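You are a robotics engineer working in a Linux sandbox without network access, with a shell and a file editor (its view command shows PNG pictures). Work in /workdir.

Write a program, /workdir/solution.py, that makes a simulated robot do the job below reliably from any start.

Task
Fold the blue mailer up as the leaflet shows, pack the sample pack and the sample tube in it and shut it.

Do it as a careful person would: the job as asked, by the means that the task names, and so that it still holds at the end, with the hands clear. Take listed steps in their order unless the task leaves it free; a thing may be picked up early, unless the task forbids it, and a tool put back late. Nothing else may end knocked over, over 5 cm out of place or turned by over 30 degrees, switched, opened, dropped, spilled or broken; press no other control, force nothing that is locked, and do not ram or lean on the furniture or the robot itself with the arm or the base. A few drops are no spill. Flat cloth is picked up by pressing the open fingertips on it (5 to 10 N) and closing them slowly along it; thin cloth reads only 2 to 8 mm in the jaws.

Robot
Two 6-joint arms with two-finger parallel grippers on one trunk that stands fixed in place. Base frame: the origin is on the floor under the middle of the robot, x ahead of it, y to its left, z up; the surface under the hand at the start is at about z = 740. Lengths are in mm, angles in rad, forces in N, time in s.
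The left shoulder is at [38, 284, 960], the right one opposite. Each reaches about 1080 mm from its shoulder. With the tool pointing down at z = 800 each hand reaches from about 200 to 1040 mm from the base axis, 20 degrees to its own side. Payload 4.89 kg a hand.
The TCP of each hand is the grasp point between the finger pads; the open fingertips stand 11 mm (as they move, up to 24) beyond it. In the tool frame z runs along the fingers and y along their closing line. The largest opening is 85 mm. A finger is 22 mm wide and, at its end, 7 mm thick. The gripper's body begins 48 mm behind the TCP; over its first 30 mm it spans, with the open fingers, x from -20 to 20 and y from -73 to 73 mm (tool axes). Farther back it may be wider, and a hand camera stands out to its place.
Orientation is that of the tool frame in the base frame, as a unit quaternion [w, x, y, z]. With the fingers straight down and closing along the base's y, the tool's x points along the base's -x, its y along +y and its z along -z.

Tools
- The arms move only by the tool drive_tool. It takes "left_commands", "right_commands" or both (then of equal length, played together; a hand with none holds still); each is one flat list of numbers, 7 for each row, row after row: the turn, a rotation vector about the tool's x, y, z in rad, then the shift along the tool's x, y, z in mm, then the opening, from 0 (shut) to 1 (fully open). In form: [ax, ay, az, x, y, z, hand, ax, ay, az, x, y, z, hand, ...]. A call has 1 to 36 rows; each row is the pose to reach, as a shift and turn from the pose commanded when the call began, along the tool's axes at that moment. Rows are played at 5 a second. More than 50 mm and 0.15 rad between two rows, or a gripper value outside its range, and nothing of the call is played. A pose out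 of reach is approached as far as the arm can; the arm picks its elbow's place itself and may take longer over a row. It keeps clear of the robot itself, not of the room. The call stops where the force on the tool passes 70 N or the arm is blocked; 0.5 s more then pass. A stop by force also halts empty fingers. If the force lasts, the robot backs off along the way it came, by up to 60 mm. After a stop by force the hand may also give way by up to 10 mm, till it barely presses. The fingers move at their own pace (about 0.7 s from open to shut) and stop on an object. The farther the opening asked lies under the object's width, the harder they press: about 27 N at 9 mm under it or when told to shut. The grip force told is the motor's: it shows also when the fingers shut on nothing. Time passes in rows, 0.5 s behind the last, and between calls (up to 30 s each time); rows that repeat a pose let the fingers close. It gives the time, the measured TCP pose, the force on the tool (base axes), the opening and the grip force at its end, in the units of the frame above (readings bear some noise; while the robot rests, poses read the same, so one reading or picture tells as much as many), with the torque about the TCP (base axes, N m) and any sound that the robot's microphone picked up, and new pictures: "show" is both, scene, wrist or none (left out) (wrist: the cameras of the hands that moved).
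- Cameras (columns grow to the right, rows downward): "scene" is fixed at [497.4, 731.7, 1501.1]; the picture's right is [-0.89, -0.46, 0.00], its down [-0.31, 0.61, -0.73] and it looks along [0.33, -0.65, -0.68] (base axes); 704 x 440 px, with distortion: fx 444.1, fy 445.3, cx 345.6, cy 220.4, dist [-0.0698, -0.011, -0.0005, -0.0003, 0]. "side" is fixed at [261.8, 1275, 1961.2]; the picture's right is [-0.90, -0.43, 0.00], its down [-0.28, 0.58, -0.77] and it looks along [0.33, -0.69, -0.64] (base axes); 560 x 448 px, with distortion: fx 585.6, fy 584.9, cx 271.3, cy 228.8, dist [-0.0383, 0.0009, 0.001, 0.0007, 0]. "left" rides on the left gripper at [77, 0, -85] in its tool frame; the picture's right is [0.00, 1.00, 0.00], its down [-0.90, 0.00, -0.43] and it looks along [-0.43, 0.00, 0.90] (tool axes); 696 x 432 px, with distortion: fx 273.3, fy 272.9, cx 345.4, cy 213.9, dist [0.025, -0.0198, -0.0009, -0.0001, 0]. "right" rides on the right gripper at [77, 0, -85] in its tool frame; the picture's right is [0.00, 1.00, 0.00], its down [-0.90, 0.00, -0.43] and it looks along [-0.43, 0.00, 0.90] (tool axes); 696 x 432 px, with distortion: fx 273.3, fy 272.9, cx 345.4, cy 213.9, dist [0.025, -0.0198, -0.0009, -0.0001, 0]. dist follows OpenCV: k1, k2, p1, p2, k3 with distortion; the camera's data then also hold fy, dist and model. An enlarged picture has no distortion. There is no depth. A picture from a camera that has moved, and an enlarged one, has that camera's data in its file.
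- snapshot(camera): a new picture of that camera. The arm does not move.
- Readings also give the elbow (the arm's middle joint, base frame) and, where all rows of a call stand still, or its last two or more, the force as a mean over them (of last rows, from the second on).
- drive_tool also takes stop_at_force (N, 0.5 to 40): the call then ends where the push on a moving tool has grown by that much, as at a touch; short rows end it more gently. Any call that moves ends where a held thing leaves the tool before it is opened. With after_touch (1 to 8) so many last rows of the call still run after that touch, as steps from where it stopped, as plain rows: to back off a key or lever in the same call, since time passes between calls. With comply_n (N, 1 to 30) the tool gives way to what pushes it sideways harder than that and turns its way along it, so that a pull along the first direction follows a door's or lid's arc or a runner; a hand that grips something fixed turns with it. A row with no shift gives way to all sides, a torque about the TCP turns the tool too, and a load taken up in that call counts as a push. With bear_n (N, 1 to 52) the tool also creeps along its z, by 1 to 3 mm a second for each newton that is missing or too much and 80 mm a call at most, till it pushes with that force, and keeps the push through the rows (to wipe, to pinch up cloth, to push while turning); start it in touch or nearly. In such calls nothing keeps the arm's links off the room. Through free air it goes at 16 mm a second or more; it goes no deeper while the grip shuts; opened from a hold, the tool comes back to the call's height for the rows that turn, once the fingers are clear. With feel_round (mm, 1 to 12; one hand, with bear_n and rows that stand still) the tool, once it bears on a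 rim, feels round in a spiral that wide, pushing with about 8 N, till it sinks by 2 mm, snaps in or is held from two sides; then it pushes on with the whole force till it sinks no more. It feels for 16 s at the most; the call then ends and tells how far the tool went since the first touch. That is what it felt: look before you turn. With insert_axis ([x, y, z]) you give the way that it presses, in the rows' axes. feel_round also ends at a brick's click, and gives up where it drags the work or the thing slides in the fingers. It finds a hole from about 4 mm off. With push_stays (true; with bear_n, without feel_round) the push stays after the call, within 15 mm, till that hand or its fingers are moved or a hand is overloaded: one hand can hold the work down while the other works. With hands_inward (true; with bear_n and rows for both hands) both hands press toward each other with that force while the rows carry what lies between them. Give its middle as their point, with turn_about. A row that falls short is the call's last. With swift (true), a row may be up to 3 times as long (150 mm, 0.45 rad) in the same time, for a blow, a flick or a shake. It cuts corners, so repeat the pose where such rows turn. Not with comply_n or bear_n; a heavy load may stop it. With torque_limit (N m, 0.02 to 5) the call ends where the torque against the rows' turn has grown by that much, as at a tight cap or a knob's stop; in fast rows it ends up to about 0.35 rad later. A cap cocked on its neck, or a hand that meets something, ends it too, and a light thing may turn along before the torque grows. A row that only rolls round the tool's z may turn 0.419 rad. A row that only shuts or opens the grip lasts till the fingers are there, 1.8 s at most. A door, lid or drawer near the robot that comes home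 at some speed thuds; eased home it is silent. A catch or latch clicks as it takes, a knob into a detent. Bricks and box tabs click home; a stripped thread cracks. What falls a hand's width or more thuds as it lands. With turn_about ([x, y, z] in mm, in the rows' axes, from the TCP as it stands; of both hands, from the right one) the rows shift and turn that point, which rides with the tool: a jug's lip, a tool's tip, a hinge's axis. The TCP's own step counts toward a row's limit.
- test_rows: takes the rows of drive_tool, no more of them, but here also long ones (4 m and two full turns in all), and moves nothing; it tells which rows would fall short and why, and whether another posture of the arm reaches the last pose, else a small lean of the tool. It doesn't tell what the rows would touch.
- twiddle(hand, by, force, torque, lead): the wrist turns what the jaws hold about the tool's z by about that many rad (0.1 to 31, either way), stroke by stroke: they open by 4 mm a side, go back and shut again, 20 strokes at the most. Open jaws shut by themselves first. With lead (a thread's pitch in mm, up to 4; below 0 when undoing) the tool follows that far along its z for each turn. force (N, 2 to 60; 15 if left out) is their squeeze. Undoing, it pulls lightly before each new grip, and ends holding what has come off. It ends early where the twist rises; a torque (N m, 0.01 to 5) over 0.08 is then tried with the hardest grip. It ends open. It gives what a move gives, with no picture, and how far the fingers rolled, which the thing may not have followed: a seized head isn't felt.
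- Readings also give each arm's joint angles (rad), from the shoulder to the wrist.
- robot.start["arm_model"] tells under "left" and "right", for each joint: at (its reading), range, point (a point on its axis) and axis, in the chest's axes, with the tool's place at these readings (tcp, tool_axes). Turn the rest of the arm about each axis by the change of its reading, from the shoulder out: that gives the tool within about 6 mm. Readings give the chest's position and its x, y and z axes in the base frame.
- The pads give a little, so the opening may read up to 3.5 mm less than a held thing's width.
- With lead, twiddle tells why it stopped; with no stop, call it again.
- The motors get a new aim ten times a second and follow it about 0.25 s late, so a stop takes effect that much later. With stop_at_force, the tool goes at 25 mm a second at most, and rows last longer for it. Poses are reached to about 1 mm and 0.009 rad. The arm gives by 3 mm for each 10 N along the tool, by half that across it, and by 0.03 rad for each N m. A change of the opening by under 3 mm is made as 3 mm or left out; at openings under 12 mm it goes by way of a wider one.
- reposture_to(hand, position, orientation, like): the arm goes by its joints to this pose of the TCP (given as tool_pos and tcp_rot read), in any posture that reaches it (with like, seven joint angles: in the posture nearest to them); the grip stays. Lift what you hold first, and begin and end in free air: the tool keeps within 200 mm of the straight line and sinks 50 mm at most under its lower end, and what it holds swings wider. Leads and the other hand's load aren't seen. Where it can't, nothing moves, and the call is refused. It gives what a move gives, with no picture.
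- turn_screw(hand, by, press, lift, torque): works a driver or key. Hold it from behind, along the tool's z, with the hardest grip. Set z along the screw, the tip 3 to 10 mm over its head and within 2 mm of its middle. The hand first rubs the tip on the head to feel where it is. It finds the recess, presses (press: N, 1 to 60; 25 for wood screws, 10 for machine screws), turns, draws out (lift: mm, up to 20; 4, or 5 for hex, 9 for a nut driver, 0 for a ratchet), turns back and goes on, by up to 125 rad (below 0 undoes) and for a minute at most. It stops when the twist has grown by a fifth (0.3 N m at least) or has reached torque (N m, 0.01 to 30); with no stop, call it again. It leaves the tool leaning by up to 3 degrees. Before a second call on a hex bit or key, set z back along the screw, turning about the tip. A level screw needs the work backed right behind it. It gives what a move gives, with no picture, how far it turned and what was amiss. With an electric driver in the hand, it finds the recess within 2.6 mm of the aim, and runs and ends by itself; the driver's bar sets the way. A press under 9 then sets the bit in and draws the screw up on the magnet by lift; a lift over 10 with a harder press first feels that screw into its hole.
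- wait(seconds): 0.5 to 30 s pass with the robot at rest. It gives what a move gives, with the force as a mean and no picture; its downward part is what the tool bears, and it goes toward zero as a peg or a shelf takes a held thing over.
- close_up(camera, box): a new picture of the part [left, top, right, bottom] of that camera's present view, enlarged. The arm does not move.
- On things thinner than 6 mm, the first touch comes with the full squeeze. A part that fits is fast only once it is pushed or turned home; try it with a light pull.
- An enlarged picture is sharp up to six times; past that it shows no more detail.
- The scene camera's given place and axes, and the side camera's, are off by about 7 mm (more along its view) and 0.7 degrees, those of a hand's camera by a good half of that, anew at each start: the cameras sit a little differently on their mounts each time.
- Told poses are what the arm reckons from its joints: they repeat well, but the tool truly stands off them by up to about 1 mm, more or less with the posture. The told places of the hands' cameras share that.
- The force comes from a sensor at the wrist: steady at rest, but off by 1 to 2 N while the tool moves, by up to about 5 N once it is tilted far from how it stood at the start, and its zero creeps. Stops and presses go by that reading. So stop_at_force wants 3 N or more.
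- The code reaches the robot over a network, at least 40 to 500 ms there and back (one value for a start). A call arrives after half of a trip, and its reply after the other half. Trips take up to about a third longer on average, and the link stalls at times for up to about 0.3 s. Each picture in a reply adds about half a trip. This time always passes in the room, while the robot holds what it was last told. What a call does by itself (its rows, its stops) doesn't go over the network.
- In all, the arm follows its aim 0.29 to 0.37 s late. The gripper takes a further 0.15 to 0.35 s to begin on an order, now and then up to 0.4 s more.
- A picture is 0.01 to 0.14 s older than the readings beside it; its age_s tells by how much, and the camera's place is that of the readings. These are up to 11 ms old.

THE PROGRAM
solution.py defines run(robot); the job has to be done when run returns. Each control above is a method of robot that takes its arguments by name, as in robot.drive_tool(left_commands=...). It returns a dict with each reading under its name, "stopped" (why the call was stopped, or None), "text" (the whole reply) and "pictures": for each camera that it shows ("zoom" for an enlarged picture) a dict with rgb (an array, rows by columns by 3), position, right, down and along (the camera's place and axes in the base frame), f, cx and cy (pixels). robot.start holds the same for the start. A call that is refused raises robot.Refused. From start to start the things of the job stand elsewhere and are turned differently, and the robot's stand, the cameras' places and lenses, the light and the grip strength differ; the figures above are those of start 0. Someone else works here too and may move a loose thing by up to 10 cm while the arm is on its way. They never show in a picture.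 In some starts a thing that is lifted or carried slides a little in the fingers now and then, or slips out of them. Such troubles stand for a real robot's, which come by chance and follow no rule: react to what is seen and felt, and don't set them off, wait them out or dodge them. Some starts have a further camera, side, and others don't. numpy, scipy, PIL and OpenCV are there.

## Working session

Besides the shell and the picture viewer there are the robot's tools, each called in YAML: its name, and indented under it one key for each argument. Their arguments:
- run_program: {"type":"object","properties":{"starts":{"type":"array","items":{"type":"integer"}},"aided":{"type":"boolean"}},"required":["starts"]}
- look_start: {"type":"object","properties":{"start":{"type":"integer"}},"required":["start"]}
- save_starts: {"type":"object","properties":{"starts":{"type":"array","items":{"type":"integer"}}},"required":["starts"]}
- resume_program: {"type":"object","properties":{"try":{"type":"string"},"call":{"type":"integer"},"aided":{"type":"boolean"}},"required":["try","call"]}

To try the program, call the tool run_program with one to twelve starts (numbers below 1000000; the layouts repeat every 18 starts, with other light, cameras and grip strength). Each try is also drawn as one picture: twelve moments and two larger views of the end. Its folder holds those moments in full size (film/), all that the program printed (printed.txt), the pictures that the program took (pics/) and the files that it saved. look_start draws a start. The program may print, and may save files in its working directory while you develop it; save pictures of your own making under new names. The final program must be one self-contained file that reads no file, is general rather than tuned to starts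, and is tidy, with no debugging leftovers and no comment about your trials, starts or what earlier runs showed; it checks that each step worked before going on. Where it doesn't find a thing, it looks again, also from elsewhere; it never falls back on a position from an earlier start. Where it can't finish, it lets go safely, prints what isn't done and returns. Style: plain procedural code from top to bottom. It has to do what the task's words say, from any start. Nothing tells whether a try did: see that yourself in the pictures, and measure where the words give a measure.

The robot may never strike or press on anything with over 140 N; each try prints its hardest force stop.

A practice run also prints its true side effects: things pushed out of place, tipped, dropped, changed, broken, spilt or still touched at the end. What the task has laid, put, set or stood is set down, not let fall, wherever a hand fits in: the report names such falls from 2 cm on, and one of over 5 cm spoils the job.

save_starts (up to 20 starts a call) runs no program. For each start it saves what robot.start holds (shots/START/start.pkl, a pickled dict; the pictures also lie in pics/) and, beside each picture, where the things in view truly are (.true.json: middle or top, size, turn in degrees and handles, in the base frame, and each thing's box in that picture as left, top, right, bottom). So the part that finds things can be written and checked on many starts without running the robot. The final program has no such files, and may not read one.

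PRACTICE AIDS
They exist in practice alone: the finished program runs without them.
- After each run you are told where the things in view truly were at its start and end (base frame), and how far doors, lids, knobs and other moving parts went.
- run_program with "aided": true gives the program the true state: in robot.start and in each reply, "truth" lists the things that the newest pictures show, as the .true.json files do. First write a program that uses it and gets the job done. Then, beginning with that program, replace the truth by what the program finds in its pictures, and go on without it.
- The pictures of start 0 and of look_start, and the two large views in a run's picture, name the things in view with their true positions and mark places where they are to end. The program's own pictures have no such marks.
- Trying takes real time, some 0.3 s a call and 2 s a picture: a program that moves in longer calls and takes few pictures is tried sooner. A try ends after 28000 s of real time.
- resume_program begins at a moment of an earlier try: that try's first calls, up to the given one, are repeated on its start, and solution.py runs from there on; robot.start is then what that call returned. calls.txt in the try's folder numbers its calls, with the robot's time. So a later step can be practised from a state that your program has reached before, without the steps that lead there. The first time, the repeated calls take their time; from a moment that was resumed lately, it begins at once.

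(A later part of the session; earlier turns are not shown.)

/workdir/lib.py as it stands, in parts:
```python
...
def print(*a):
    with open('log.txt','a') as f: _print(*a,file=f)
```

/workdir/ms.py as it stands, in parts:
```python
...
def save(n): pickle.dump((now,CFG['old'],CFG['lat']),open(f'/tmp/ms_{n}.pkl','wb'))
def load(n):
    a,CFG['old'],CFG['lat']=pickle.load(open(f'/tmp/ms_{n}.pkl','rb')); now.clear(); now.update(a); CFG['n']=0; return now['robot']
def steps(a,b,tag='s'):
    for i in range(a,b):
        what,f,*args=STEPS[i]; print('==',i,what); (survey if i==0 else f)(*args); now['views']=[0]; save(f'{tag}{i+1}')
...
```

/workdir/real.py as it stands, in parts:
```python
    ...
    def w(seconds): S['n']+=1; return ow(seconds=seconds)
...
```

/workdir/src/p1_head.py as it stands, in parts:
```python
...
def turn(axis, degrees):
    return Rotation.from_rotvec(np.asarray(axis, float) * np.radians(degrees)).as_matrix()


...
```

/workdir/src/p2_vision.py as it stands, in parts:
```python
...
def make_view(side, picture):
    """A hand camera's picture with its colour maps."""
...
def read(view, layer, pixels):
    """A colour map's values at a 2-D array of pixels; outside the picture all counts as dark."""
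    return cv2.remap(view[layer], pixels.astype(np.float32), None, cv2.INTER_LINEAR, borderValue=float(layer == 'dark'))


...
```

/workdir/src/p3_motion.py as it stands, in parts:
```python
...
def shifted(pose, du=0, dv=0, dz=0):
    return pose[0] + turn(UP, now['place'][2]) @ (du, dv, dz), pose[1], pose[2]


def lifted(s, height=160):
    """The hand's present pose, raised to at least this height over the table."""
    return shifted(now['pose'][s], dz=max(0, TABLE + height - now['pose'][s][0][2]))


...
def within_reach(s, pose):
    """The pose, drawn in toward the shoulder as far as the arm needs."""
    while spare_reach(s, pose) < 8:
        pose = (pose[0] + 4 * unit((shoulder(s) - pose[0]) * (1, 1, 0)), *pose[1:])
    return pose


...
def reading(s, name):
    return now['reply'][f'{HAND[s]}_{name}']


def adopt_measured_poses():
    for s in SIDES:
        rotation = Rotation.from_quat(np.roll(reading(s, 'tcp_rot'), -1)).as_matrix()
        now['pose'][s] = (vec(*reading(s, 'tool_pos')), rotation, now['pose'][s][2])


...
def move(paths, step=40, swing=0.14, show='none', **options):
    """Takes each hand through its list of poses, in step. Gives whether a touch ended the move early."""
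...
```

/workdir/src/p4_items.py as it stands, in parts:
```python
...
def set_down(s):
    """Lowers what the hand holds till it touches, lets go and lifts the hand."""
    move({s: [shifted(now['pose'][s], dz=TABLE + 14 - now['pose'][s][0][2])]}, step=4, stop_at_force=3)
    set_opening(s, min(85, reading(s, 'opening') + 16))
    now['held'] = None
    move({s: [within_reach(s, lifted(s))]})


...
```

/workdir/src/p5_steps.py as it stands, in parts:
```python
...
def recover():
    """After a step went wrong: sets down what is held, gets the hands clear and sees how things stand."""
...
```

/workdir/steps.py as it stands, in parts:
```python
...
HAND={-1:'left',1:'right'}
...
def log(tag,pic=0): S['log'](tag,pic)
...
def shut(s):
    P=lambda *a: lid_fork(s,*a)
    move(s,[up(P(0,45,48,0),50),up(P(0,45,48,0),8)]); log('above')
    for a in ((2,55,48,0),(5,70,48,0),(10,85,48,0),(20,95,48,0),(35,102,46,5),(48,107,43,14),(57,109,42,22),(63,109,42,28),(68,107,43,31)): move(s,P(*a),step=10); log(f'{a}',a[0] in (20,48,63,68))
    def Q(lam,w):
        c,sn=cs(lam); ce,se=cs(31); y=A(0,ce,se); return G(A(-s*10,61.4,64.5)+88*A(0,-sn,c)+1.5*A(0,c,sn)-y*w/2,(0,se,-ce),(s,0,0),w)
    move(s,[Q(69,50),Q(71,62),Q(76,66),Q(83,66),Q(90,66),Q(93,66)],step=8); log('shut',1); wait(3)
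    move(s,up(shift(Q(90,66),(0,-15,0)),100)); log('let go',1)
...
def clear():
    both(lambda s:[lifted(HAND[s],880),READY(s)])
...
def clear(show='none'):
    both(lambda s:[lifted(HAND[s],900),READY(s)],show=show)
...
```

```bash
cd /workdir; cat real.py; sed -n 1,60p lib.py; ls runs/025_start16 | head; head -5 runs/025_start16/calls.txt | cut -c1-300; cat solution.py | head -40
```

```text
import numpy as np, lib, steps
from lib import S, print
steps.print=print
def sh(n): return ''.join(w[0] for w in n.replace('blue mailer ','').split()).replace('tf','tf') if n!='blue mailer lid' else 'lid'
def angs():
    tr=S['last'].get('truth',[]); a={sh(t['name']):t['now'] for t in tr if 'now' in t}
    return a
def log(tag,pic=0):
    r=S['last']
    if pic:
        q=S['robot'].snapshot(camera='scene'); S['n']+=1
        if 'truth' in q: r['truth']=q['truth']
    m=lib.truth(); a=angs(); old=S.setdefault('old',{}); ch={k:v for k,v in a.items() if abs(v-old.get(k,0))>1.5}; old.update(ch)
    F=' '.join(f"{h[0]}F={np.round(S['M'].T@r[h+'_wrist_force']).astype(int).tolist()} w={r[h+'_opening']:.0f}" for h in('left','right'))
    e=max(np.linalg.norm(np.array(r[h+'_tool_pos'])-S[h][0]) for h in('left','right'))
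    print(f"[{S['n']}] {r['time_s']} {tag}:",(m['centre'][:2],m['yaw'],m['tilt']) if m else None,' '.join(f'{k}={v:.0f}' for k,v in ch.items()),'|',F,f'e={e:.0f}')
    for l in r['text'].split('\n'):
        if l.strip()=='taken': continue
        if 'click' in l or 'sound' in l or ':' not in l or not any(l.startswith(k) for k in ('time_s','left_','right_','chest','left joints','right joints','truth','stops so far')): print('      >',l[:200])
def locate():
    if lib.truth(): lib.true_frame()
def attach(robot):
    lib.init(robot); S['log']=log; S['locate']=locate; locate()
    ow=robot.wait
    def w(seconds): S['n']+=1; return ow(seconds=seconds)
    steps.wait=lambda t: S.__setitem__('last',w(t))
def zoom(P,half=60,cam='scene'):
    if cam not in S.setdefault('cams',{}):
        S['cams'][cam]=S['robot'].snapshot(camera=cam)['pictures'][cam]; S['n']+=1
    return lib.zoom(cam,P,half)
import pickle, os
_attach=attach
def key(r): return np.r_[r['left_tool_pos'],r['right_tool_pos'],r['time_s']*.5]
def attach(robot):
    _attach(robot); best=None
    if robot.start['time_s']>1 and os.path.exists('/workdir/cmd.pkl'):
        with open('/workdir/cmd.pkl','rb') as f:
            while True:
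                try: k,c=pickle.load(f)
                except Exception: break
                d=np.linalg.norm(k-key(robot.start))
                if best is None or d<=best[0]: best=(d,c)
        if best and best[0]<1.2: S.update(best[1]); print('restored',round(best[0],2))
        else: print('NOT restored')
    og=lib.go
    def go(*a,**k):
        r=og(*a,**k)
        with open('/workdir/cmd.pkl','ab') as f: f.write(pickle.dumps((key(r),{n:S[n] for n in ('left','right','left_w','right_w')})))
        return r
    steps.go=go
import numpy as np, json, pickle, re
from scipy.spatial.transform import Rotation as Rot
S = {}
def quat_R(q): return Rot.from_quat([q[1],q[2],q[3],q[0]]).as_matrix()
def R_quat(R):
    q=Rot.from_matrix(R).as_quat(); return [float(q[3]),float(q[0]),float(q[1]),float(q[2])]
def unit(v):
    v=np.asarray(v,float); return v/np.linalg.norm(v)
def rot(axis,deg): return Rot.from_rotvec(unit(axis)*np.radians(deg)).as_matrix()
def frame(z,x):
    z=unit(z); x=np.asarray(x,float); x=unit(x-z*(x@z)); return np.column_stack([x,np.cross(z,x),z])
def tip_len(w):
    return 11+np.sqrt(57.5**2-(37-(85.4-w)/2)**2)-44
def init(robot):
    S['robot']=robot; S['last']=robot.start; S['n']=0
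    for h in ('left','right'):
        sync(h); S[h+'_w']=min(85.,robot.start[h+'_opening'])
        if S[h+'_w']<2: S[h+'_w']=0.
def sync(h):
    r=S['last']; S[h]=(np.array(r[h+'_tool_pos'],float),quat_R(r[h+'_tcp_rot']))
def pose(h): return (S[h][0].copy(),S[h][1].copy(),S[h+'_w'])
def nrows(a,b,step,turn):
    d=np.linalg.norm(b[0]-a[0]); t=Rot.from_matrix(a[1].T@b[1]).magnitude()
    return max(1,int(np.ceil(max(d/step,t/turn)-1e-6)))
def between(a,b,f):
    return (a[0]+(b[0]-a[0])*f, a[1]@Rot.from_rotvec(Rot.from_matrix(a[1].T@b[1]).as_rotvec()*f).as_matrix(), b[2])
def go(left=None,right=None,step=40.,turn=0.14,show='none',**kw):
    paths={h:(p if isinstance(p,list) else [p]) for h,p in (('left',left),('right',right)) if p is not None}
    n=max(len(p) for p in paths.values())
    for h in paths: paths[h]=[pose(h)]+paths[h]+[paths[h][-1]]*(n-len(paths[h]))
    rows={h:[] for h in paths}
    for i in range(n):
        k=max(nrows(p[i],p[i+1],step,turn) for p in paths.values())
        for h,p in paths.items(): rows[h]+=[between(p[i],p[i+1],(j+1)/k) for j in range(k)]
    total=len(next(iter(rows.values())))
    for a in range(0,total,36):
        args={}; aim={h:pose(h) for h in('left','right')}
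        for h in rows:
            p0,R0=S[h]; flat=[]
            for p,R,w in rows[h][a:a+36]:
                flat+=list(Rot.from_matrix(R0.T@R).as_rotvec())+list(R0.T@(p-p0))+[min(1,max(0,w/85))]
            args[h+'_commands']=[float(v) for v in flat]
        r=S['robot'].drive_tool(show=show if a+36>=total else 'none',**args,**kw); S['last']=r; S['n']+=1
        for h in rows:
            p,R,w=rows[h][a:a+36][-1]; S[h]=(p,R); S[h+'_w']=w
        if r['stopped']:
            print('  STOP',r['stopped'][:110]); sync('left'); sync('right')
            if 'held thing' in r['stopped']:
                k=a+int(re.search(r'row (\d+)',r['stopped'])[1])-1
                return go(**{h:rows[h][k:] if h in rows else aim[h] for h in aim},step=50,turn=.149,show=show,**kw)
            if 'stop_at_force' not in kw: raise RuntimeError(r['stopped'])
            break
    return r
def report(tag=''):
    r=S['last']; s=f"[{S['n']}] t={r['time_s']} {tag}"
    for h in ('left','right'):
        if h+'_tool_pos' in r:
            e=np.array(r[h+'_tool_pos'])-S[h][0]
            s+=f" | {h[0]} p={r[h+'_tool_pos']} e={np.round(e,1).tolist()} F={r[h+'_wrist_force']} w={r[h+'_opening']}"
    print(s)
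calls.txt
film
film.png
log.txt
pics
printed.txt
solution.py
1 0.1 s snapshot
2 4.2 s drive_tool
3 6.0 s drive_tool
4 8.4 s drive_tool
5 9.9 s drive_tool
import sys, traceback
sys.path.insert(0,'/workdir')
import real
from steps import *
def it(name):
    for t in S['last'].get('truth',[]):
        if t['name']==name: return t
def say(tag,s,name):
    r=S['last']; h=HAND[s]; t=it(name)
    real.print(f"  {r['time_s']} {tag}",(t['centre'],t['yaw'],t['tilt']) if t else None,'tcp',r[h+'_tool_pos'],'F',r[h+'_wrist_force'],'w',r[h+'_opening'],r[h+'_grasp_force'],[l for l in r['text'].split('\n') if 'heard' in l or 'reach' in l])
def run(robot):
    real.attach(robot)
    try:
        both(lambda s:[lifted(HAND[s],1050),(A(600,-s*200,1080),frame((0,0,-1),(-1,0,0)),85)],show='wrist')
        T={t['name']:t for t in S['last']['truth']}; m=T['blue mailer']; real.print({k:(v['centre'],v['yaw']) for k,v in T.items() if k in('blue mailer','sample tube','sample pack')})
        c=A(*m['centre'][:2])+45*A(-cs(m['yaw'])[1],cs(m['yaw'])[0]); set_frame(c,-90)
        both(lambda s:view(s,(s*240,-170,330),(0,0,0)),show='wrist'); say('B',1,'blue mailer')
        both(lambda s:view(s,(s*290,30,340),(0,0,0)),show='wrist'); say('C',1,'blue mailer')
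        both(lambda s:(A(600,-s*330,1050),frame((0,0,-1),(-1,0,0)),85))
        for s,name,width,z in ((1,'sample tube',26,4),(-1,'sample pack',52,10)):
            t=T[name]; P=lambda h,w: grasp_pose(t['centre'],t['yaw'],h,w,A(-1,-s*.3,0))
            move(s,P(220,85),show='wrist'); say('220',s,name)
            for h in (150,100,60,30):
                t=it(name) or t; move(s,P(h,width+26),show='wrist' if h==100 else 'none'); say(h,s,name)
            t=it(name) or t; p=P(z,width); move(s,(p[0],p[1],width+26)); say('down',s,name)
            move(s,[(p[0],p[1],width-(6 if s>0 else 5))]*2); say('closed',s,name); wait(.5); say('wait',s,name)
            q=pose(HAND[s]); q=(p[0],p[1],q[2]); move(s,up(q,20)); say('20',s,name); move(s,up(q,150),show='wrist'); say('150',s,name)
            move(s,[shift(up(q,150),(0,-80,0)),shift(up(q,150),(-s*60,-80,0)),up(q,100)]); say('carried',s,name)
            move(s,up(q,1)); move(s,[(q[0]+[0,0,1],q[1],width+20)]*2); move(s,(q[0]+[0,0,150],q[1],width+20)); say('put',s,name)
        say('end',1,'blue mailer')
    except Exception: real.print(traceback.format_exc())
```

```bash
cd /workdir; python - <<'E'
p='src/p3_motion.py'; t=open(p).read()
t=t.replace('''    return shifted(now['pose'][s], dz=max(0, TABLE + height - now['pose'][s][0][2]))
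''','''    return within_reach(s, shifted(now['pose'][s], dz=max(0, TABLE + height - now['pose'][s][0][2])))
''')
open(p,'w').write(t)
p='src/p4_items.py'; t=open(p).read()
t=t.replace("    move({s: [within_reach(s, lifted(s))]})","    move({s: [lifted(s)]})")
open(p,'w').write(t)
E
mkdir -p states; cat > src/dev_tail.py <<'E'


# ================= DEV
import sys, os, pickle, glob, time, traceback
DEV = dict(n=0, old={}, t0=time.time())
def dlog(*a):
    with open('log.txt', 'a') as f: f.write(' '.join(map(str, a)) + '\n')
def short(n):
    n = n.replace('blue mailer ', '')
    return {'lid': 'lid', 'tuck': 'tf', 'left wing': 'llw', 'right wing': 'rlw'}.get(n) or ''.join(w[0] for w in n.split())
def truth(): return {t['name']: t for t in now['reply'].get('truth', [])}
_note = note
def note(r):
    _note(r); DEV['n'] += 1; f = sys._getframe(1)
    while f.f_code.co_name in ('move', 'wait', 'set_opening'): f = f.f_back
    DEV['where'] = f'{f.f_code.co_name}:{f.f_lineno}'; DEV['pending'] = True
    T = truth(); a = {short(k): t['now'] for k, t in T.items() if 'now' in t}
    ch = {k: v for k, v in a.items() if abs(v - DEV['old'].get(k, 0)) > 1.5}; DEV['old'].update(ch); s = ' '.join(f'{k}={v:.0f}' for k, v in ch.items())
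    for k in ('blue mailer', PACK, TUBE):
        if k in T:
            v = np.r_[T[k]['centre'], T[k]['yaw'], T[k].get('tilt', 0)]
            if np.abs(v - DEV['old'].get(k, 0)).max() > 1.5: DEV['old'][k] = v; s += f' {k.split()[1]}{np.round(v).astype(int).tolist()}'
    M = turn(UP, now['place'][2])
    F = ' '.join(f"{HAND[h][0]}{np.round(M.T @ reading(h, 'wrist_force')).astype(int).tolist()}w{reading(h, 'opening'):.1f}".replace(' ', '') for h in SIDES)
    extra = [l[:160] for l in r['text'].splitlines() if 'heard' in l or 'reach' in l] + ([r['stopped'][:90]] if r['stopped'] else [])
    dlog(f"  {DEV['n']} {r['time_s']} {DEV['where']} {s} | {F}", *extra)
_measure = measure
def measure(views, expected):
    t = time.process_time(); ok = _measure(views, expected); T = truth(); m = T.get('blue mailer')
    err = [np.round(M, 1).tolist() for h in SIDES for M in [np.array(reading(h, 'tool_pos')) - now['pose'][h][0]]]
    a = {short(k): t['now'] for k, t in T.items() if 'now' in t}
    d = ' '.join(f"{short(k)}={v:.0f}" + (f"({a[short(k)]:.0f})" if short(k) in a else '') for k, v in now['folds'].items() if now['play'][k])
    dlog('MEASURE', ok, np.round(now['place'], 1).tolist(), (m['centre'][:2], m['yaw']) if m else '', support(views, now['place'], now['folds']), d, 'err', err, f'{time.process_time() - t:.1f}s')
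    return ok
_find_item = find_item
def find_item(views, name, *a, **k):
    r = _find_item(views, name, *a, **k); t = truth().get(name)
    dlog('ITEM', name, None if r is None else np.round(r).tolist(), (t['centre'], t['yaw']) if t else ''); return r
_support = support
def support(views, place, folds, only=None, reach=2):
    r = _support(views, place, folds, only, reach)
    if reach > 4: dlog('SUPPORT', reach, r)
    return r
def key(r): return np.r_[r['left_tool_pos'], r['right_tool_pos'], r['time_s'] * .5]
def keep(number):
    state = {k: v for k, v in now.items() if k not in ('robot', 'reply', 'views')}
    views = [(v['side'], {k: x for k, x in v.items() if k not in ('side', 'purity', 'blueness', 'dark', 'grey', PACK, TUBE)}) for v in now['views']]
    name = f"/workdir/states/{os.path.basename(os.getcwd())}_{number}"
    pickle.dump((number, state, views, DEV['old']), open(name + '.pkl', 'wb')); np.save(name + '.npy', key(now['reply']))
def run(robot):
    now.clear()
    now.update(robot=robot, reply=robot.start, clicks=0, held=None, unsure={}, place=vec(760, 0, -90), views=[],
               folds=dict.fromkeys(CREASES, 0.0), play=dict.fromkeys(CREASES, 0), mount={s: np.zeros(6) for s in SIDES},
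               pose={s: (None, None, 85) for s in SIDES})
    adopt_measured_poses(); first = 0
    if robot.start['time_s'] > 1:
        d, f = min((np.linalg.norm(np.load(f) - key(robot.start)) - 1e-3 * int(f[:-4].split('_')[-1]), f) for f in glob.glob('/workdir/states/*.npy'))
        first, state, views, DEV['old'] = pickle.load(open(f[:-3] + 'pkl', 'rb')); now.update(state, views=[make_view(*v) for v in views]); dlog('RESUMED', f, d)
        if d > 3: print('no state'); return
    DEV.get('setup', lambda: None)()
    for number, (what, step, *arguments) in enumerate(STEPS):
        if number < first: continue
        if number >= DEV.get('last', 99): return
        keep(number); dlog('==', number, what, 'after call', DEV['n'], f"real {time.time() - DEV['t0']:.0f}s")
        for _ in range(DEV.get('tries', 4)):
            try:
                step(*arguments)
                break
            except (Failed, robot.Refused) as trouble:
                print(f'{what}: {trouble}'); dlog('TROUBLE', trouble)
                recover()
            except Exception:
                dlog(traceback.format_exc()); print(traceback.format_exc()[-400:]); return
        else:
            print('Not done: ' + what); return
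        if number == 0: dlog('edge', now['edge'], now['mount'])
    print('The mailer is folded, packed and shut.')
E
cat > mk.sh <<'E'
#!/bin/bash
# mk.sh [dev [extra python]]
cd /workdir; cat src/p?_*.py > solution.py
if [ "$1" = dev ]; then cat src/dev_tail.py >> solution.py; echo "$2" >> solution.py; fi
python -c "import ast;ast.parse(open('solution.py').read())"; wc -l solution.py
E
chmod +x mk.sh; ./mk.sh dev "DEV['tries']=2"
python -c "
import sys; sys.path.insert(0,'/workdir'); import solution"
```

```text
1275 solution.py
```

run_program:
  starts: [0,4,9,12,15,16]
  aided: true

```text
start 0: the program ran to its end; ended at 2 s after 1 calls; force stops 0; side effects: none; picture: runs/027_start0/film.png
truly, at the start (base frame, mm): blue mailer middle [823.0, 76.0, 741.0], turned 140.0 degrees; sample pack middle [708.0, 411.0, 749.0], turned 123.0 degrees; blue mailer inside top [820.0, 73.0, 743.0], turned 140.0 degrees; sample tube middle [944.0, -314.0, 748.0], turned 65.0 degrees; blue mailer right inner wall middle [667.0, 208.0, 741.0], turned to 0.0 degrees (shut 90.0, open 0.0); blue mailer right wall top middle [693.0, 186.0, 741.0], turned to 0.0 degrees (shut 90.0, open 0.0); blue mailer right back ear middle [666.0, 89.0, 741.0], turned to 0.0 degrees (shut 90.0, open 0.0); blue mailer right outer wall middle [720.0, 164.0, 741.0], turned to 0.0 degrees (shut 90.0, open 0.0); blue mailer right lid wing middle [615.0, 10.0, 741.0], turned to 0.0 degrees (shut 90.0, open 0.0); blue mailer tuck flap middle [647.0, -131.0, 741.0], turned to -0.0 degrees (shut 90.0, open 0.0); blue mailer right front ear middle [785.0, 229.0, 741.0], turned to -0.0 degrees (shut 90.0, open 0.0); blue mailer left lid wing middle [791.0, -140.0, 741.0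], turned to 0.0 degrees (shut 90.0, open 0.0); blue mailer lid middle [704.0, -64.0, 741.0], turned to -0.0 degrees (shut 90.0, open 0.0); blue mailer back wall middle [763.0, 5.0, 741.0], turned to -0.0 degrees (shut 90.0, open 0.0); blue mailer left back ear middle [861.0, -76.0, 741.0], turned to 0.0 degrees (shut 90.0, open 0.0)
truly, at the end (base frame, mm): blue mailer middle [823.0, 76.0, 741.0], turned 140.0 degrees; sample pack middle [708.0, 411.0, 749.0], turned 123.0 degrees; blue mailer inside top [820.0, 73.0, 743.0], turned 140.0 degrees; sample tube middle [944.0, -314.0, 748.0], turned 65.0 degrees; blue mailer right inner wall middle [667.0, 208.0, 741.0], turned to 0.0 degrees (shut 90.0, open 0.0); blue mailer tuck flap middle [647.0, -131.0, 741.0], turned to -0.0 degrees (shut 90.0, open 0.0); blue mailer right wall top middle [693.0, 186.0, 741.0], turned to 0.0 degrees (shut 90.0, open 0.0); blue mailer right outer wall middle [720.0, 164.0, 741.0], turned to 0.0 degrees (shut 90.0, open 0.0); blue mailer right back ear middle [666.0, 89.0, 741.0], turned to 0.0 degrees (shut 90.0, open 0.0); blue mailer lid middle [704.0, -64.0, 741.0], turned to -0.0 degrees (shut 90.0, open 0.0); blue mailer right front ear middle [785.0, 229.0, 741.0], turned to -0.0 degrees (shut 90.0, open 0.0); blue mailer right lid wing middle [615.0, 10.0, 741.0], turned to 0.0 degrees (shut 90.0, open 0.0); blue mailer left lid wing middle [791.0, -140.0, 741.0], turned to 0.0 degrees (shut 90.0, open 0.0); blue mailer back wall middle [763.0, 5.0, 741.0], turned to -0.0 degrees (shut 90.0, open 0.0); blue mailer front wall middle [883.0, 147.0, 741.0], turned to 0.0 degrees (shut 90.0, open 0.0); blue mailer left back ear middle [861.0, -76.0, 741.0], turned to 0.0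 degrees (shut 90.0, open 0.0)
truly, parts that move: blue mailer right inner wall turns from 90 (shut) to 0 (open) degrees: 0 at the start, 0 to 0 on the way, 0 at the end; blue mailer right wall top turns from 90 (shut) to 0 (open) degrees: 0 at the start, 0 to 0 on the way, 0 at the end; blue mailer right back ear turns from 90 (shut) to 0 (open) degrees: 0 at the start, 0 to 0 on the way, 0 at the end; blue mailer right outer wall turns from 90 (shut) to 0 (open) degrees: 0 at the start, 0 to 0 on the way, 0 at the end; blue mailer right lid wing turns from 90 (shut) to 0 (open) degrees: 0 at the start, 0 to 0 on the way, 0 at the end; blue mailer tuck flap turns from 90 (shut) to 0 (open) degrees: -0 at the start, -0 to -0 on the way, -0 at the end; blue mailer right front ear turns from 90 (shut) to 0 (open) degrees: -0 at the start, -0 to -0 on the way, -0 at the end; blue mailer left lid wing turns from 90 (shut) to 0 (open) degrees: 0 at the start, 0 to 0 on the way, 0 at the end
^^^^^^^^^^^^^^^^^^^^^^^^^^
  File "solution.py", line 315, in search
    pixels = project(view, shifts[:, None] + points @ spin.T)
  File "solution.py", line 175, in project
    k1, k2, p1, p2, k3 = view.get('dist') or (0, 0, 0, 0, 0)
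                         ^^^^^^^^^^^^^^^^^^^^^^^^^^^^^^^^^^^
ValueError: The truth value of an array with more than one element is ambiguous. Use a.any() or a.all()

start 4: the program ran to its end; ended at 3 s after 1 calls; force stops 0; side effects: none; picture: runs/027_start4/film.png
truly, at the start (base frame, mm): blue mailer middle [820.0, 30.0, 741.0], turned 32.0 degrees; sample pack middle [808.0, 428.0, 749.0], turned -172.0 degrees; blue mailer inside top [818.0, 33.0, 743.0], turned 32.0 degrees; sample tube middle [747.0, -313.0, 748.0], turned -56.0 degrees; blue mailer tuck flap middle [676.0, 261.0, 741.0], turned to -0.0 degrees (shut 90.0, open 0.0); blue mailer lid middle [722.0, 186.0, 741.0], turned to -0.0 degrees (shut 90.0, open 0.0); blue mailer right lid wing middle [820.0, 248.0, 741.0], turned to 0.0 degrees (shut 90.0, open 0.0); blue mailer left lid wing middle [624.0, 126.0, 741.0], turned to 0.0 degrees (shut 90.0, open 0.0); blue mailer left front ear middle [761.0, -116.0, 741.0], turned to -0.0 degrees (shut 90.0, open 0.0); blue mailer back wall middle [771.0, 109.0, 741.0], turned to -0.0 degrees (shut 90.0, open 0.0); blue mailer left inner wall middle [647.0, -78.0, 741.0], turned to 0.0 degrees (shut 90.0, open 0.0); blue mailer right back ear middle [880.0, 175.0, 741.0], turned to 0.0 degrees (shut 90.0, open 0.0); blue mailer left wall top middle [676.0, -60.0, 741.0], turned to 0.0 degrees (shut 90.0, open 0.0); blue mailer left back ear middle [663.0, 40.0, 741.0], turned to 0.0 degrees (shut 90.0, open 0.0); blue mailer left outer wall middle [705.0, -42.0, 741.0], turned to 0.0 degrees (shut 90.0, open 0.0); blue mailer front wall middle [869.0, -49.0, 741.0], turned to 0.0 degrees (shut 90.0, open 0.0)
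truly, at the end (base frame, mm): blue mailer middle [820.0, 30.0, 741.0], turned 32.0 degrees; sample pack middle [808.0, 428.0, 749.0], turned -172.0 degrees; blue mailer inside top [818.0, 33.0, 743.0], turned 32.0 degrees; sample tube middle [747.0, -313.0, 748.0], turned -56.0 degrees; blue mailer left lid wing middle [624.0, 126.0, 741.0], turned to 0.0 degrees (shut 90.0, open 0.0); blue mailer tuck flap middle [676.0, 261.0, 741.0], turned to -0.0 degrees (shut 90.0, open 0.0); blue mailer lid middle [722.0, 186.0, 741.0], turned to -0.0 degrees (shut 90.0, open 0.0); blue mailer left inner wall middle [647.0, -78.0, 741.0], turned to 0.0 degrees (shut 90.0, open 0.0); blue mailer left wall top middle [676.0, -60.0, 741.0], turned to 0.0 degrees (shut 90.0, open 0.0); blue mailer left back ear middle [663.0, 40.0, 741.0], turned to 0.0 degrees (shut 90.0, open 0.0); blue mailer left front ear middle [761.0, -116.0, 741.0], turned to -0.0 degrees (shut 90.0, open 0.0); blue mailer left outer wall middle [705.0, -42.0, 741.0], turned to 0.0 degrees (shut 90.0, open 0.0); blue mailer back wall middle [771.0, 109.0, 741.0], turned to -0.0 degrees (shut 90.0, open 0.0); blue mailer right lid wing middle [820.0, 248.0, 741.0], turned to 0.0 degrees (shut 90.0, open 0.0); blue mailer right back ear middle [880.0, 175.0, 741.0], turned to 0.0 degrees (shut 90.0, open 0.0)
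truly, parts that move: blue mailer tuck flap turns from 90 (shut) to 0 (open) degrees: -0 at the start, -0 to -0 on the way, -0 at the end; blue mailer lid turns from 90 (shut) to 0 (open) degrees: -0 at the start, -0 to -0 on the way, -0 at the end; blue mailer right lid wing turns from 90 (shut) to 0 (open) degrees: 0 at the start, 0 to 0 on the way, 0 at the end; blue mailer left lid wing turns from 90 (shut) to 0 (open) degrees: 0 at the start, 0 to 0 on the way, 0 at the end; blue mailer left front ear turns from 90 (shut) to 0 (open) degrees: -0 at the start, -0 to -0 on the way, -0 at the end; blue mailer back wall turns from 90 (shut) to 0 (open) degrees: -0 at the start, -0 to -0 on the way, -0 at the end; blue mailer left inner wall turns from 90 (shut) to 0 (open) degrees: 0 at the start, 0 to 0 on the way, 0 at the end; blue mailer right back ear turns from 90 (shut) to 0 (open) degrees: 0 at the start, 0 to 0 on the way, 0 at the end
^^^^^^^^^^^^^^^^^^^^^^^^^^
  File "solution.py", line 315, in search
    pixels = project(view, shifts[:, None] + points @ spin.T)
  File "solution.py", line 175, in project
    k1, k2, p1, p2, k3 = view.get('dist') or (0, 0, 0, 0, 0)
                         ^^^^^^^^^^^^^^^^^^^^^^^^^^^^^^^^^^^
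ValueError: The truth value of an array with more than one element is ambiguous. Use a.any() or a.all()

start 9: the program ran to its end; ended at 2 s after 1 calls; force stops 0; side effects: none; picture: runs/027_start9/film.png
truly, at the start (base frame, mm): blue mailer middle [726.0, 102.0, 741.0], turned -64.0 degrees; sample pack middle [744.0, 337.0, 749.0], turned 90.0 degrees; blue mailer inside top [730.0, 104.0, 743.0], turned -64.0 degrees; sample tube middle [740.0, -263.0, 748.0], turned 1.0 degrees; blue mailer left inner wall middle [636.0, 285.0, 741.0], turned to 0.0 degrees (shut 90.0, open 0.0); blue mailer left wall top middle [651.0, 255.0, 741.0], turned to 0.0 degrees (shut 90.0, open 0.0); blue mailer left front ear middle [587.0, 176.0, 741.0], turned to -0.0 degrees (shut 90.0, open 0.0); blue mailer left outer wall middle [666.0, 223.0, 741.0], turned to 0.0 degrees (shut 90.0, open 0.0); blue mailer right front ear middle [700.0, -52.0, 741.0], turned to -0.0 degrees (shut 90.0, open 0.0); blue mailer left back ear middle [752.0, 257.0, 741.0], turned to 0.0 degrees (shut 90.0, open 0.0); blue mailer right inner wall middle [816.0, -81.0, 741.0], turned to 0.0 degrees (shut 90.0, open 0.0); blue mailer right wall top middle [801.0, -50.0, 741.0], turned to 0.0 degrees (shut 90.0, open 0.0); blue mailer front wall middle [643.0, 61.0, 741.0], turned to 0.0 degrees (shut 90.0, open 0.0); blue mailer right outer wall middle [786.0, -19.0, 741.0], turned to 0.0 degrees (shut 90.0, open 0.0); blue mailer left lid wing middle [841.0, 288.0, 741.0], turned to 0.0 degrees (shut 90.0, open 0.0); blue mailer back wall middle [810.0, 144.0, 741.0], turned to -0.0 degrees (shut 90.0, open 0.0)
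truly, at the end (base frame, mm): blue mailer middle [726.0, 102.0, 741.0], turned -64.0 degrees; sample pack middle [744.0, 337.0, 749.0], turned 90.0 degrees; blue mailer inside top [730.0, 104.0, 743.0], turned -64.0 degrees; sample tube middle [740.0, -263.0, 748.0], turned 1.0 degrees; blue mailer left front ear middle [587.0, 176.0, 741.0], turned to -0.0 degrees (shut 90.0, open 0.0); blue mailer left outer wall middle [666.0, 223.0, 741.0], turned to 0.0 degrees (shut 90.0, open 0.0); blue mailer left wall top middle [651.0, 255.0, 741.0], turned to 0.0 degrees (shut 90.0, open 0.0); blue mailer left inner wall middle [636.0, 285.0, 741.0], turned to 0.0 degrees (shut 90.0, open 0.0); blue mailer front wall middle [643.0, 61.0, 741.0], turned to 0.0 degrees (shut 90.0, open 0.0); blue mailer left back ear middle [752.0, 257.0, 741.0], turned to 0.0 degrees (shut 90.0, open 0.0); blue mailer right front ear middle [700.0, -52.0, 741.0], turned to -0.0 degrees (shut 90.0, open 0.0); blue mailer back wall middle [810.0, 144.0, 741.0], turned to -0.0 degrees (shut 90.0, open 0.0); blue mailer right inner wall middle [816.0, -81.0, 741.0], turned to 0.0 degrees (shut 90.0, open 0.0); blue mailer right wall top middle [801.0, -50.0, 741.0], turned to 0.0 degrees (shut 90.0, open 0.0); blue mailer left lid wing middle [841.0, 288.0, 741.0], turned to 0.0 degrees (shut 90.0, open 0.0); blue mailer right outer wall middle [786.0, -19.0, 741.0], turned to 0.0 degrees (shut 90.0, open 0.0)
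truly, parts that move: blue mailer left inner wall turns from 90 (shut) to 0 (open) degrees: 0 at the start, 0 to 0 on the way, 0 at the end; blue mailer left wall top turns from 90 (shut) to 0 (open) degrees: 0 at the start, 0 to 0 on the way, 0 at the end; blue mailer left front ear turns from 90 (shut) to 0 (open) degrees: -0 at the start, -0 to -0 on the way, -0 at the end; blue mailer left outer wall turns from 90 (shut) to 0 (open) degrees: 0 at the start, 0 to 0 on the way, 0 at the end; blue mailer right front ear turns from 90 (shut) to 0 (open) degrees: -0 at the start, -0 to -0 on the way, -0 at the end; blue mailer left back ear turns from 90 (shut) to 0 (open) degrees: 0 at the start, 0 to 0 on the way, 0 at the end; blue mailer right inner wall turns from 90 (shut) to 0 (open) degrees: 0 at the start, 0 to 0 on the way, 0 at the end; blue mailer right wall top turns from 90 (shut) to 0 (open) degrees: 0 at the start, 0 to 0 on the way, 0 at the end
^^^^^^^^^^^^^^^^^^^^^^^^^^
  File "solution.py", line 315, in search
    pixels = project(view, shifts[:, None] + points @ spin.T)
  File "solution.py", line 175, in project
    k1, k2, p1, p2, k3 = view.get('dist') or (0, 0, 0, 0, 0)
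                         ^^^^^^^^^^^^^^^^^^^^^^^^^^^^^^^^^^^
ValueError: The truth value of an array with more than one element is ambiguous. Use a.any() or a.all()

start 12: the program ran to its end; ended at 4 s after 1 calls; force stops 0; side effects: none; picture: runs/027_start12/film.png
truly, at the start (base frame, mm): blue mailer middle [758.0, -5.0, 741.0], turned -115.0 degrees; sample pack middle [780.0, 306.0, 749.0], turned 178.0 degrees; blue mailer inside top [762.0, -7.0, 743.0], turned -115.0 degrees; sample tube middle [969.0, -342.0, 748.0], turned 23.0 degrees; blue mailer left front ear middle [729.0, 149.0, 741.0], turned to -0.0 degrees (shut 90.0, open 0.0); blue mailer left inner wall middle [844.0, 180.0, 741.0], turned to 0.0 degrees (shut 90.0, open 0.0); blue mailer left wall top middle [830.0, 149.0, 741.0], turned to 0.0 degrees (shut 90.0, open 0.0); blue mailer left outer wall middle [815.0, 117.0, 741.0], turned to 0.0 degrees (shut 90.0, open 0.0)
truly, at the end (base frame, mm): blue mailer middle [758.0, -5.0, 741.0], turned -115.0 degrees; sample pack middle [780.0, 306.0, 749.0], turned 178.0 degrees; blue mailer inside top [762.0, -7.0, 743.0], turned -115.0 degrees; sample tube middle [969.0, -342.0, 748.0], turned 23.0 degrees; blue mailer right inner wall middle [672.0, -190.0, 741.0], turned to 0.0 degrees (shut 90.0, open 0.0); blue mailer right wall top middle [687.0, -159.0, 741.0], turned to 0.0 degrees (shut 90.0, open 0.0); blue mailer right front ear middle [621.0, -82.0, 741.0], turned to -0.0 degrees (shut 90.0, open 0.0); blue mailer right outer wall middle [701.0, -128.0, 741.0], turned to 0.0 degrees (shut 90.0, open 0.0); blue mailer left front ear middle [729.0, 149.0, 741.0], turned to -0.0 degrees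 (shut 90.0, open 0.0); blue mailer front wall middle [674.0, 34.0, 741.0], turned to 0.0 degrees (shut 90.0, open 0.0); blue mailer right back ear middle [788.0, -159.0, 741.0], turned to 0.0 degrees (shut 90.0, open 0.0); blue mailer left outer wall middle [815.0, 117.0, 741.0], turned to 0.0 degrees (shut 90.0, open 0.0); blue mailer left wall top middle [830.0, 149.0, 741.0], turned to 0.0 degrees (shut 90.0, open 0.0); blue mailer left inner wall middle [844.0, 180.0, 741.0], turned to 0.0 degrees (shut 90.0, open 0.0); blue mailer right lid wing middle [878.0, -188.0, 741.0], turned to 0.0 degrees (shut 90.0, open 0.0); blue mailer back wall middle [843.0, -44.0, 741.0], turned to -0.0 degrees (shut 90.0, open 0.0)
truly, parts that move: blue mailer left front ear turns from 90 (shut) to 0 (open) degrees: -0 at the start, -0 to -0 on the way, -0 at the end; blue mailer left inner wall turns from 90 (shut) to 0 (open) degrees: 0 at the start, 0 to 0 on the way, 0 at the end; blue mailer left wall top turns from 90 (shut) to 0 (open) degrees: 0 at the start, 0 to 0 on the way, 0 at the end; blue mailer left outer wall turns from 90 (shut) to 0 (open) degrees: 0 at the start, 0 to 0 on the way, 0 at the end; blue mailer right inner wall turns from 90 (shut) to 0 (open) degrees: 0 at the start, 0 to 0 on the way, 0 at the end; blue mailer right wall top turns from 90 (shut) to 0 (open) degrees: 0 at the start, 0 to 0 on the way, 0 at the end; blue mailer right front ear turns from 90 (shut) to 0 (open) degrees: -0 at the start, -0 to -0 on the way, -0 at the end; blue mailer right outer wall turns from 90 (shut) to 0 (open) degrees: 0 at the start, 0 to 0 on the way, 0 at the end
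^^^^^^^^^^^^^^^^^^^^^^^^^^
  File "solution.py", line 315, in search
    pixels = project(view, shifts[:, None] + points @ spin.T)
  File "solution.py", line 175, in project
    k1, k2, p1, p2, k3 = view.get('dist') or (0, 0, 0, 0, 0)
                         ^^^^^^^^^^^^^^^^^^^^^^^^^^^^^^^^^^^
ValueError: The truth value of an array with more than one element is ambiguous. Use a.any() or a.all()

start 15: the program ran to its end; ended at 3 s after 1 calls; force stops 0; side effects: none; picture: runs/027_start15/film.png
truly, at the start (base frame, mm): blue mailer middle [710.0, 154.0, 741.0], turned -101.0 degrees; sample pack middle [914.0, 525.0, 749.0], turned 30.0 degrees; blue mailer inside top [714.0, 154.0, 743.0], turned -101.0 degrees; sample tube middle [782.0, -155.0, 748.0], turned 119.0 degrees; blue mailer right inner wall middle [671.0, -46.0, 741.0], turned to 0.0 degrees (shut 90.0, open 0.0); blue mailer right wall top middle [677.0, -12.0, 741.0], turned to 0.0 degrees (shut 90.0, open 0.0); blue mailer right front ear middle [596.0, 47.0, 741.0], turned to -0.0 degrees (shut 90.0, open 0.0); blue mailer right outer wall middle [684.0, 22.0, 741.0], turned to 0.0 degrees (shut 90.0, open 0.0); blue mailer left front ear middle [645.0, 297.0, 741.0], turned to -0.0 degrees (shut 90.0, open 0.0); blue mailer left inner wall middle [750.0, 355.0, 741.0], turned to 0.0 degrees (shut 90.0, open 0.0); blue mailer left wall top middle [743.0, 321.0, 741.0], turned to 0.0 degrees (shut 90.0, open 0.0); blue mailer left outer wall middle [736.0, 287.0, 741.0], turned to 0.0 degrees (shut 90.0, open 0.0); blue mailer right back ear middle [775.0, 12.0, 741.0], turned to 0.0 degrees (shut 90.0, open 0.0); blue mailer front wall middle [619.0, 172.0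, 741.0], turned to 0.0 degrees (shut 90.0, open 0.0); blue mailer left back ear middle [825.0, 262.0, 741.0], turned to 0.0 degrees (shut 90.0, open 0.0); blue mailer right lid wing middle [870.0, 5.0, 741.0], turned to 0.0 degrees (shut 90.0, open 0.0)
truly, at the end (base frame, mm): blue mailer middle [710.0, 154.0, 741.0], turned -101.0 degrees; sample pack middle [914.0, 525.0, 749.0], turned 30.0 degrees; blue mailer inside top [714.0, 154.0, 743.0], turned -101.0 degrees; sample tube middle [782.0, -155.0, 748.0], turned 119.0 degrees; blue mailer front wall middle [619.0, 172.0, 741.0], turned to 0.0 degrees (shut 90.0, open 0.0); blue mailer left front ear middle [645.0, 297.0, 741.0], turned to -0.0 degrees (shut 90.0, open 0.0); blue mailer right front ear middle [596.0, 47.0, 741.0], turned to -0.0 degrees (shut 90.0, open 0.0); blue mailer left outer wall middle [736.0, 287.0, 741.0], turned to 0.0 degrees (shut 90.0, open 0.0); blue mailer right inner wall middle [671.0, -46.0, 741.0], turned to 0.0 degrees (shut 90.0, open 0.0); blue mailer left wall top middle [743.0, 321.0, 741.0], turned to 0.0 degrees (shut 90.0, open 0.0); blue mailer right outer wall middle [684.0, 22.0, 741.0], turned to 0.0 degrees (shut 90.0, open 0.0); blue mailer right wall top middle [677.0, -12.0, 741.0], turned to 0.0 degrees (shut 90.0, open 0.0); blue mailer back wall middle [802.0, 136.0, 741.0], turned to -0.0 degrees (shut 90.0, open 0.0); blue mailer left inner wall middle [750.0, 355.0, 741.0], turned to 0.0 degrees (shut 90.0, open 0.0); blue mailer left back ear middle [825.0, 262.0, 741.0], turned to 0.0 degrees (shut 90.0, open 0.0); blue mailer right back ear middle [775.0, 12.0, 741.0], turned to 0.0 degrees (shut 90.0, open 0.0)
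truly, parts that move: blue mailer right inner wall turns from 90 (shut) to 0 (open) degrees: 0 at the start, 0 to 0 on the way, 0 at the end; blue mailer right wall top turns from 90 (shut) to 0 (open) degrees: 0 at the start, 0 to 0 on the way, 0 at the end; blue mailer right front ear turns from 90 (shut) to 0 (open) degrees: -0 at the start, -0 to -0 on the way, -0 at the end; blue mailer right outer wall turns from 90 (shut) to 0 (open) degrees: 0 at the start, 0 to 0 on the way, 0 at the end; blue mailer left front ear turns from 90 (shut) to 0 (open) degrees: -0 at the start, -0 to -0 on the way, -0 at the end; blue mailer left inner wall turns from 90 (shut) to 0 (open) degrees: 0 at the start, 0 to 0 on the way, 0 at the end; blue mailer left wall top turns from 90 (shut) to 0 (open) degrees: 0 at the start, 0 to 0 on the way, 0 at the end; blue mailer left outer wall turns from 90 (shut) to 0 (open) degrees: 0 at the start, 0 to 0 on the way, 0 at the end
^^^^^^^^^^^^^^^^^^^^^^^^^^
  File "solution.py", line 315, in search
    pixels = project(view, shifts[:, None] + points @ spin.T)
  File "solution.py", line 175, in project
    k1, k2, p1, p2, k3 = view.get('dist') or (0, 0, 0, 0, 0)
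                         ^^^^^^^^^^^^^^^^^^^^^^^^^^^^^^^^^^^
ValueError: The truth value of an array with more than one element is ambiguous. Use a.any() or a.all()

start 16: the program ran to its end; ended at 2 s after 1 calls; force stops 0; side effects: none; picture: runs/027_start16/film.png
truly, at the start (base frame, mm): blue mailer middle [704.0, 94.0, 741.0], turned -87.0 degrees; sample pack middle [906.0, 374.0, 749.0], turned 177.0 degrees; blue mailer inside top [708.0, 94.0, 743.0], turned -87.0 degrees; sample tube middle [719.0, -324.0, 748.0], turned -150.0 degrees; blue mailer left inner wall middle [691.0, 298.0, 741.0], turned to 0.0 degrees (shut 90.0, open 0.0); blue mailer left wall top middle [694.0, 263.0, 741.0], turned to 0.0 degrees (shut 90.0, open 0.0); blue mailer left outer wall middle [696.0, 229.0, 741.0], turned to 0.0 degrees (shut 90.0, open 0.0); blue mailer right inner wall middle [716.0, -110.0, 741.0], turned to 0.0 degrees (shut 90.0, open 0.0); blue mailer right front ear middle [620.0, -39.0, 741.0], turned to -0.0 degrees (shut 90.0, open 0.0); blue mailer left front ear middle [605.0, 215.0, 741.0], turned to -0.0 degrees (shut 90.0, open 0.0); blue mailer right wall top middle [714.0, -76.0, 741.0], turned to 0.0 degrees (shut 90.0, open 0.0); blue mailer left back ear middle [788.0, 227.0, 741.0], turned to 0.0 degrees (shut 90.0, open 0.0); blue mailer right outer wall middle [712.0, -41.0, 741.0], turned to 0.0 degrees (shut 90.0, open 0.0); blue mailer left lid wing middle [882.0, 220.0, 741.0], turned to 0.0 degrees (shut 90.0, open 0.0); blue mailer right back ear middle [803.0, -28.0, 741.0], turned to 0.0 degrees (shut 90.0, open 0.0); blue mailer front wall middle [611.0, 88.0, 741.0], turned to 0.0 degrees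 (shut 90.0, open 0.0)
truly, at the end (base frame, mm): blue mailer middle [704.0, 94.0, 741.0], turned -87.0 degrees; sample pack middle [906.0, 374.0, 749.0], turned 177.0 degrees; blue mailer inside top [708.0, 94.0, 743.0], turned -87.0 degrees; sample tube middle [719.0, -324.0, 748.0], turned -150.0 degrees; blue mailer left front ear middle [605.0, 215.0, 741.0], turned to -0.0 degrees (shut 90.0, open 0.0); blue mailer left outer wall middle [696.0, 229.0, 741.0], turned to 0.0 degrees (shut 90.0, open 0.0); blue mailer front wall middle [611.0, 88.0, 741.0], turned to 0.0 degrees (shut 90.0, open 0.0); blue mailer left wall top middle [694.0, 263.0, 741.0], turned to 0.0 degrees (shut 90.0, open 0.0); blue mailer left inner wall middle [691.0, 298.0, 741.0], turned to 0.0 degrees (shut 90.0, open 0.0); blue mailer right inner wall middle [716.0, -110.0, 741.0], turned to 0.0 degrees (shut 90.0, open 0.0); blue mailer right front ear middle [620.0, -39.0, 741.0], turned to -0.0 degrees (shut 90.0, open 0.0); blue mailer right wall top middle [714.0, -76.0, 741.0], turned to 0.0 degrees (shut 90.0, open 0.0); blue mailer left back ear middle [788.0, 227.0, 741.0], turned to 0.0 degrees (shut 90.0, open 0.0); blue mailer right outer wall middle [712.0, -41.0, 741.0], turned to 0.0 degrees (shut 90.0, open 0.0); blue mailer back wall middle [797.0, 99.0, 741.0], turned to -0.0 degrees (shut 90.0, open 0.0); blue mailer right back ear middle [803.0, -28.0, 741.0], turned to 0.0 degrees (shut 90.0, open 0.0)
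truly, parts that move: blue mailer left inner wall turns from 90 (shut) to 0 (open) degrees: 0 at the start, 0 to 0 on the way, 0 at the end; blue mailer left wall top turns from 90 (shut) to 0 (open) degrees: 0 at the start, 0 to 0 on the way, 0 at the end; blue mailer left outer wall turns from 90 (shut) to 0 (open) degrees: 0 at the start, 0 to 0 on the way, 0 at the end; blue mailer right inner wall turns from 90 (shut) to 0 (open) degrees: 0 at the start, 0 to 0 on the way, 0 at the end; blue mailer right front ear turns from 90 (shut) to 0 (open) degrees: -0 at the start, -0 to -0 on the way, -0 at the end; blue mailer left front ear turns from 90 (shut) to 0 (open) degrees: -0 at the start, -0 to -0 on the way, -0 at the end; blue mailer right wall top turns from 90 (shut) to 0 (open) degrees: 0 at the start, 0 to 0 on the way, 0 at the end; blue mailer left back ear turns from 90 (shut) to 0 (open) degrees: 0 at the start, 0 to 0 on the way, 0 at the end
^^^^^^^^^^^^^^^^^^^^^^^^^^
  File "solution.py", line 315, in search
    pixels = project(view, shifts[:, None] + points @ spin.T)
  File "solution.py", line 175, in project
    k1, k2, p1, p2, k3 = view.get('dist') or (0, 0, 0, 0, 0)
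                         ^^^^^^^^^^^^^^^^^^^^^^^^^^^^^^^^^^^
ValueError: The truth value of an array with more than one element is ambiguous. Use a.any() or a.all()
```

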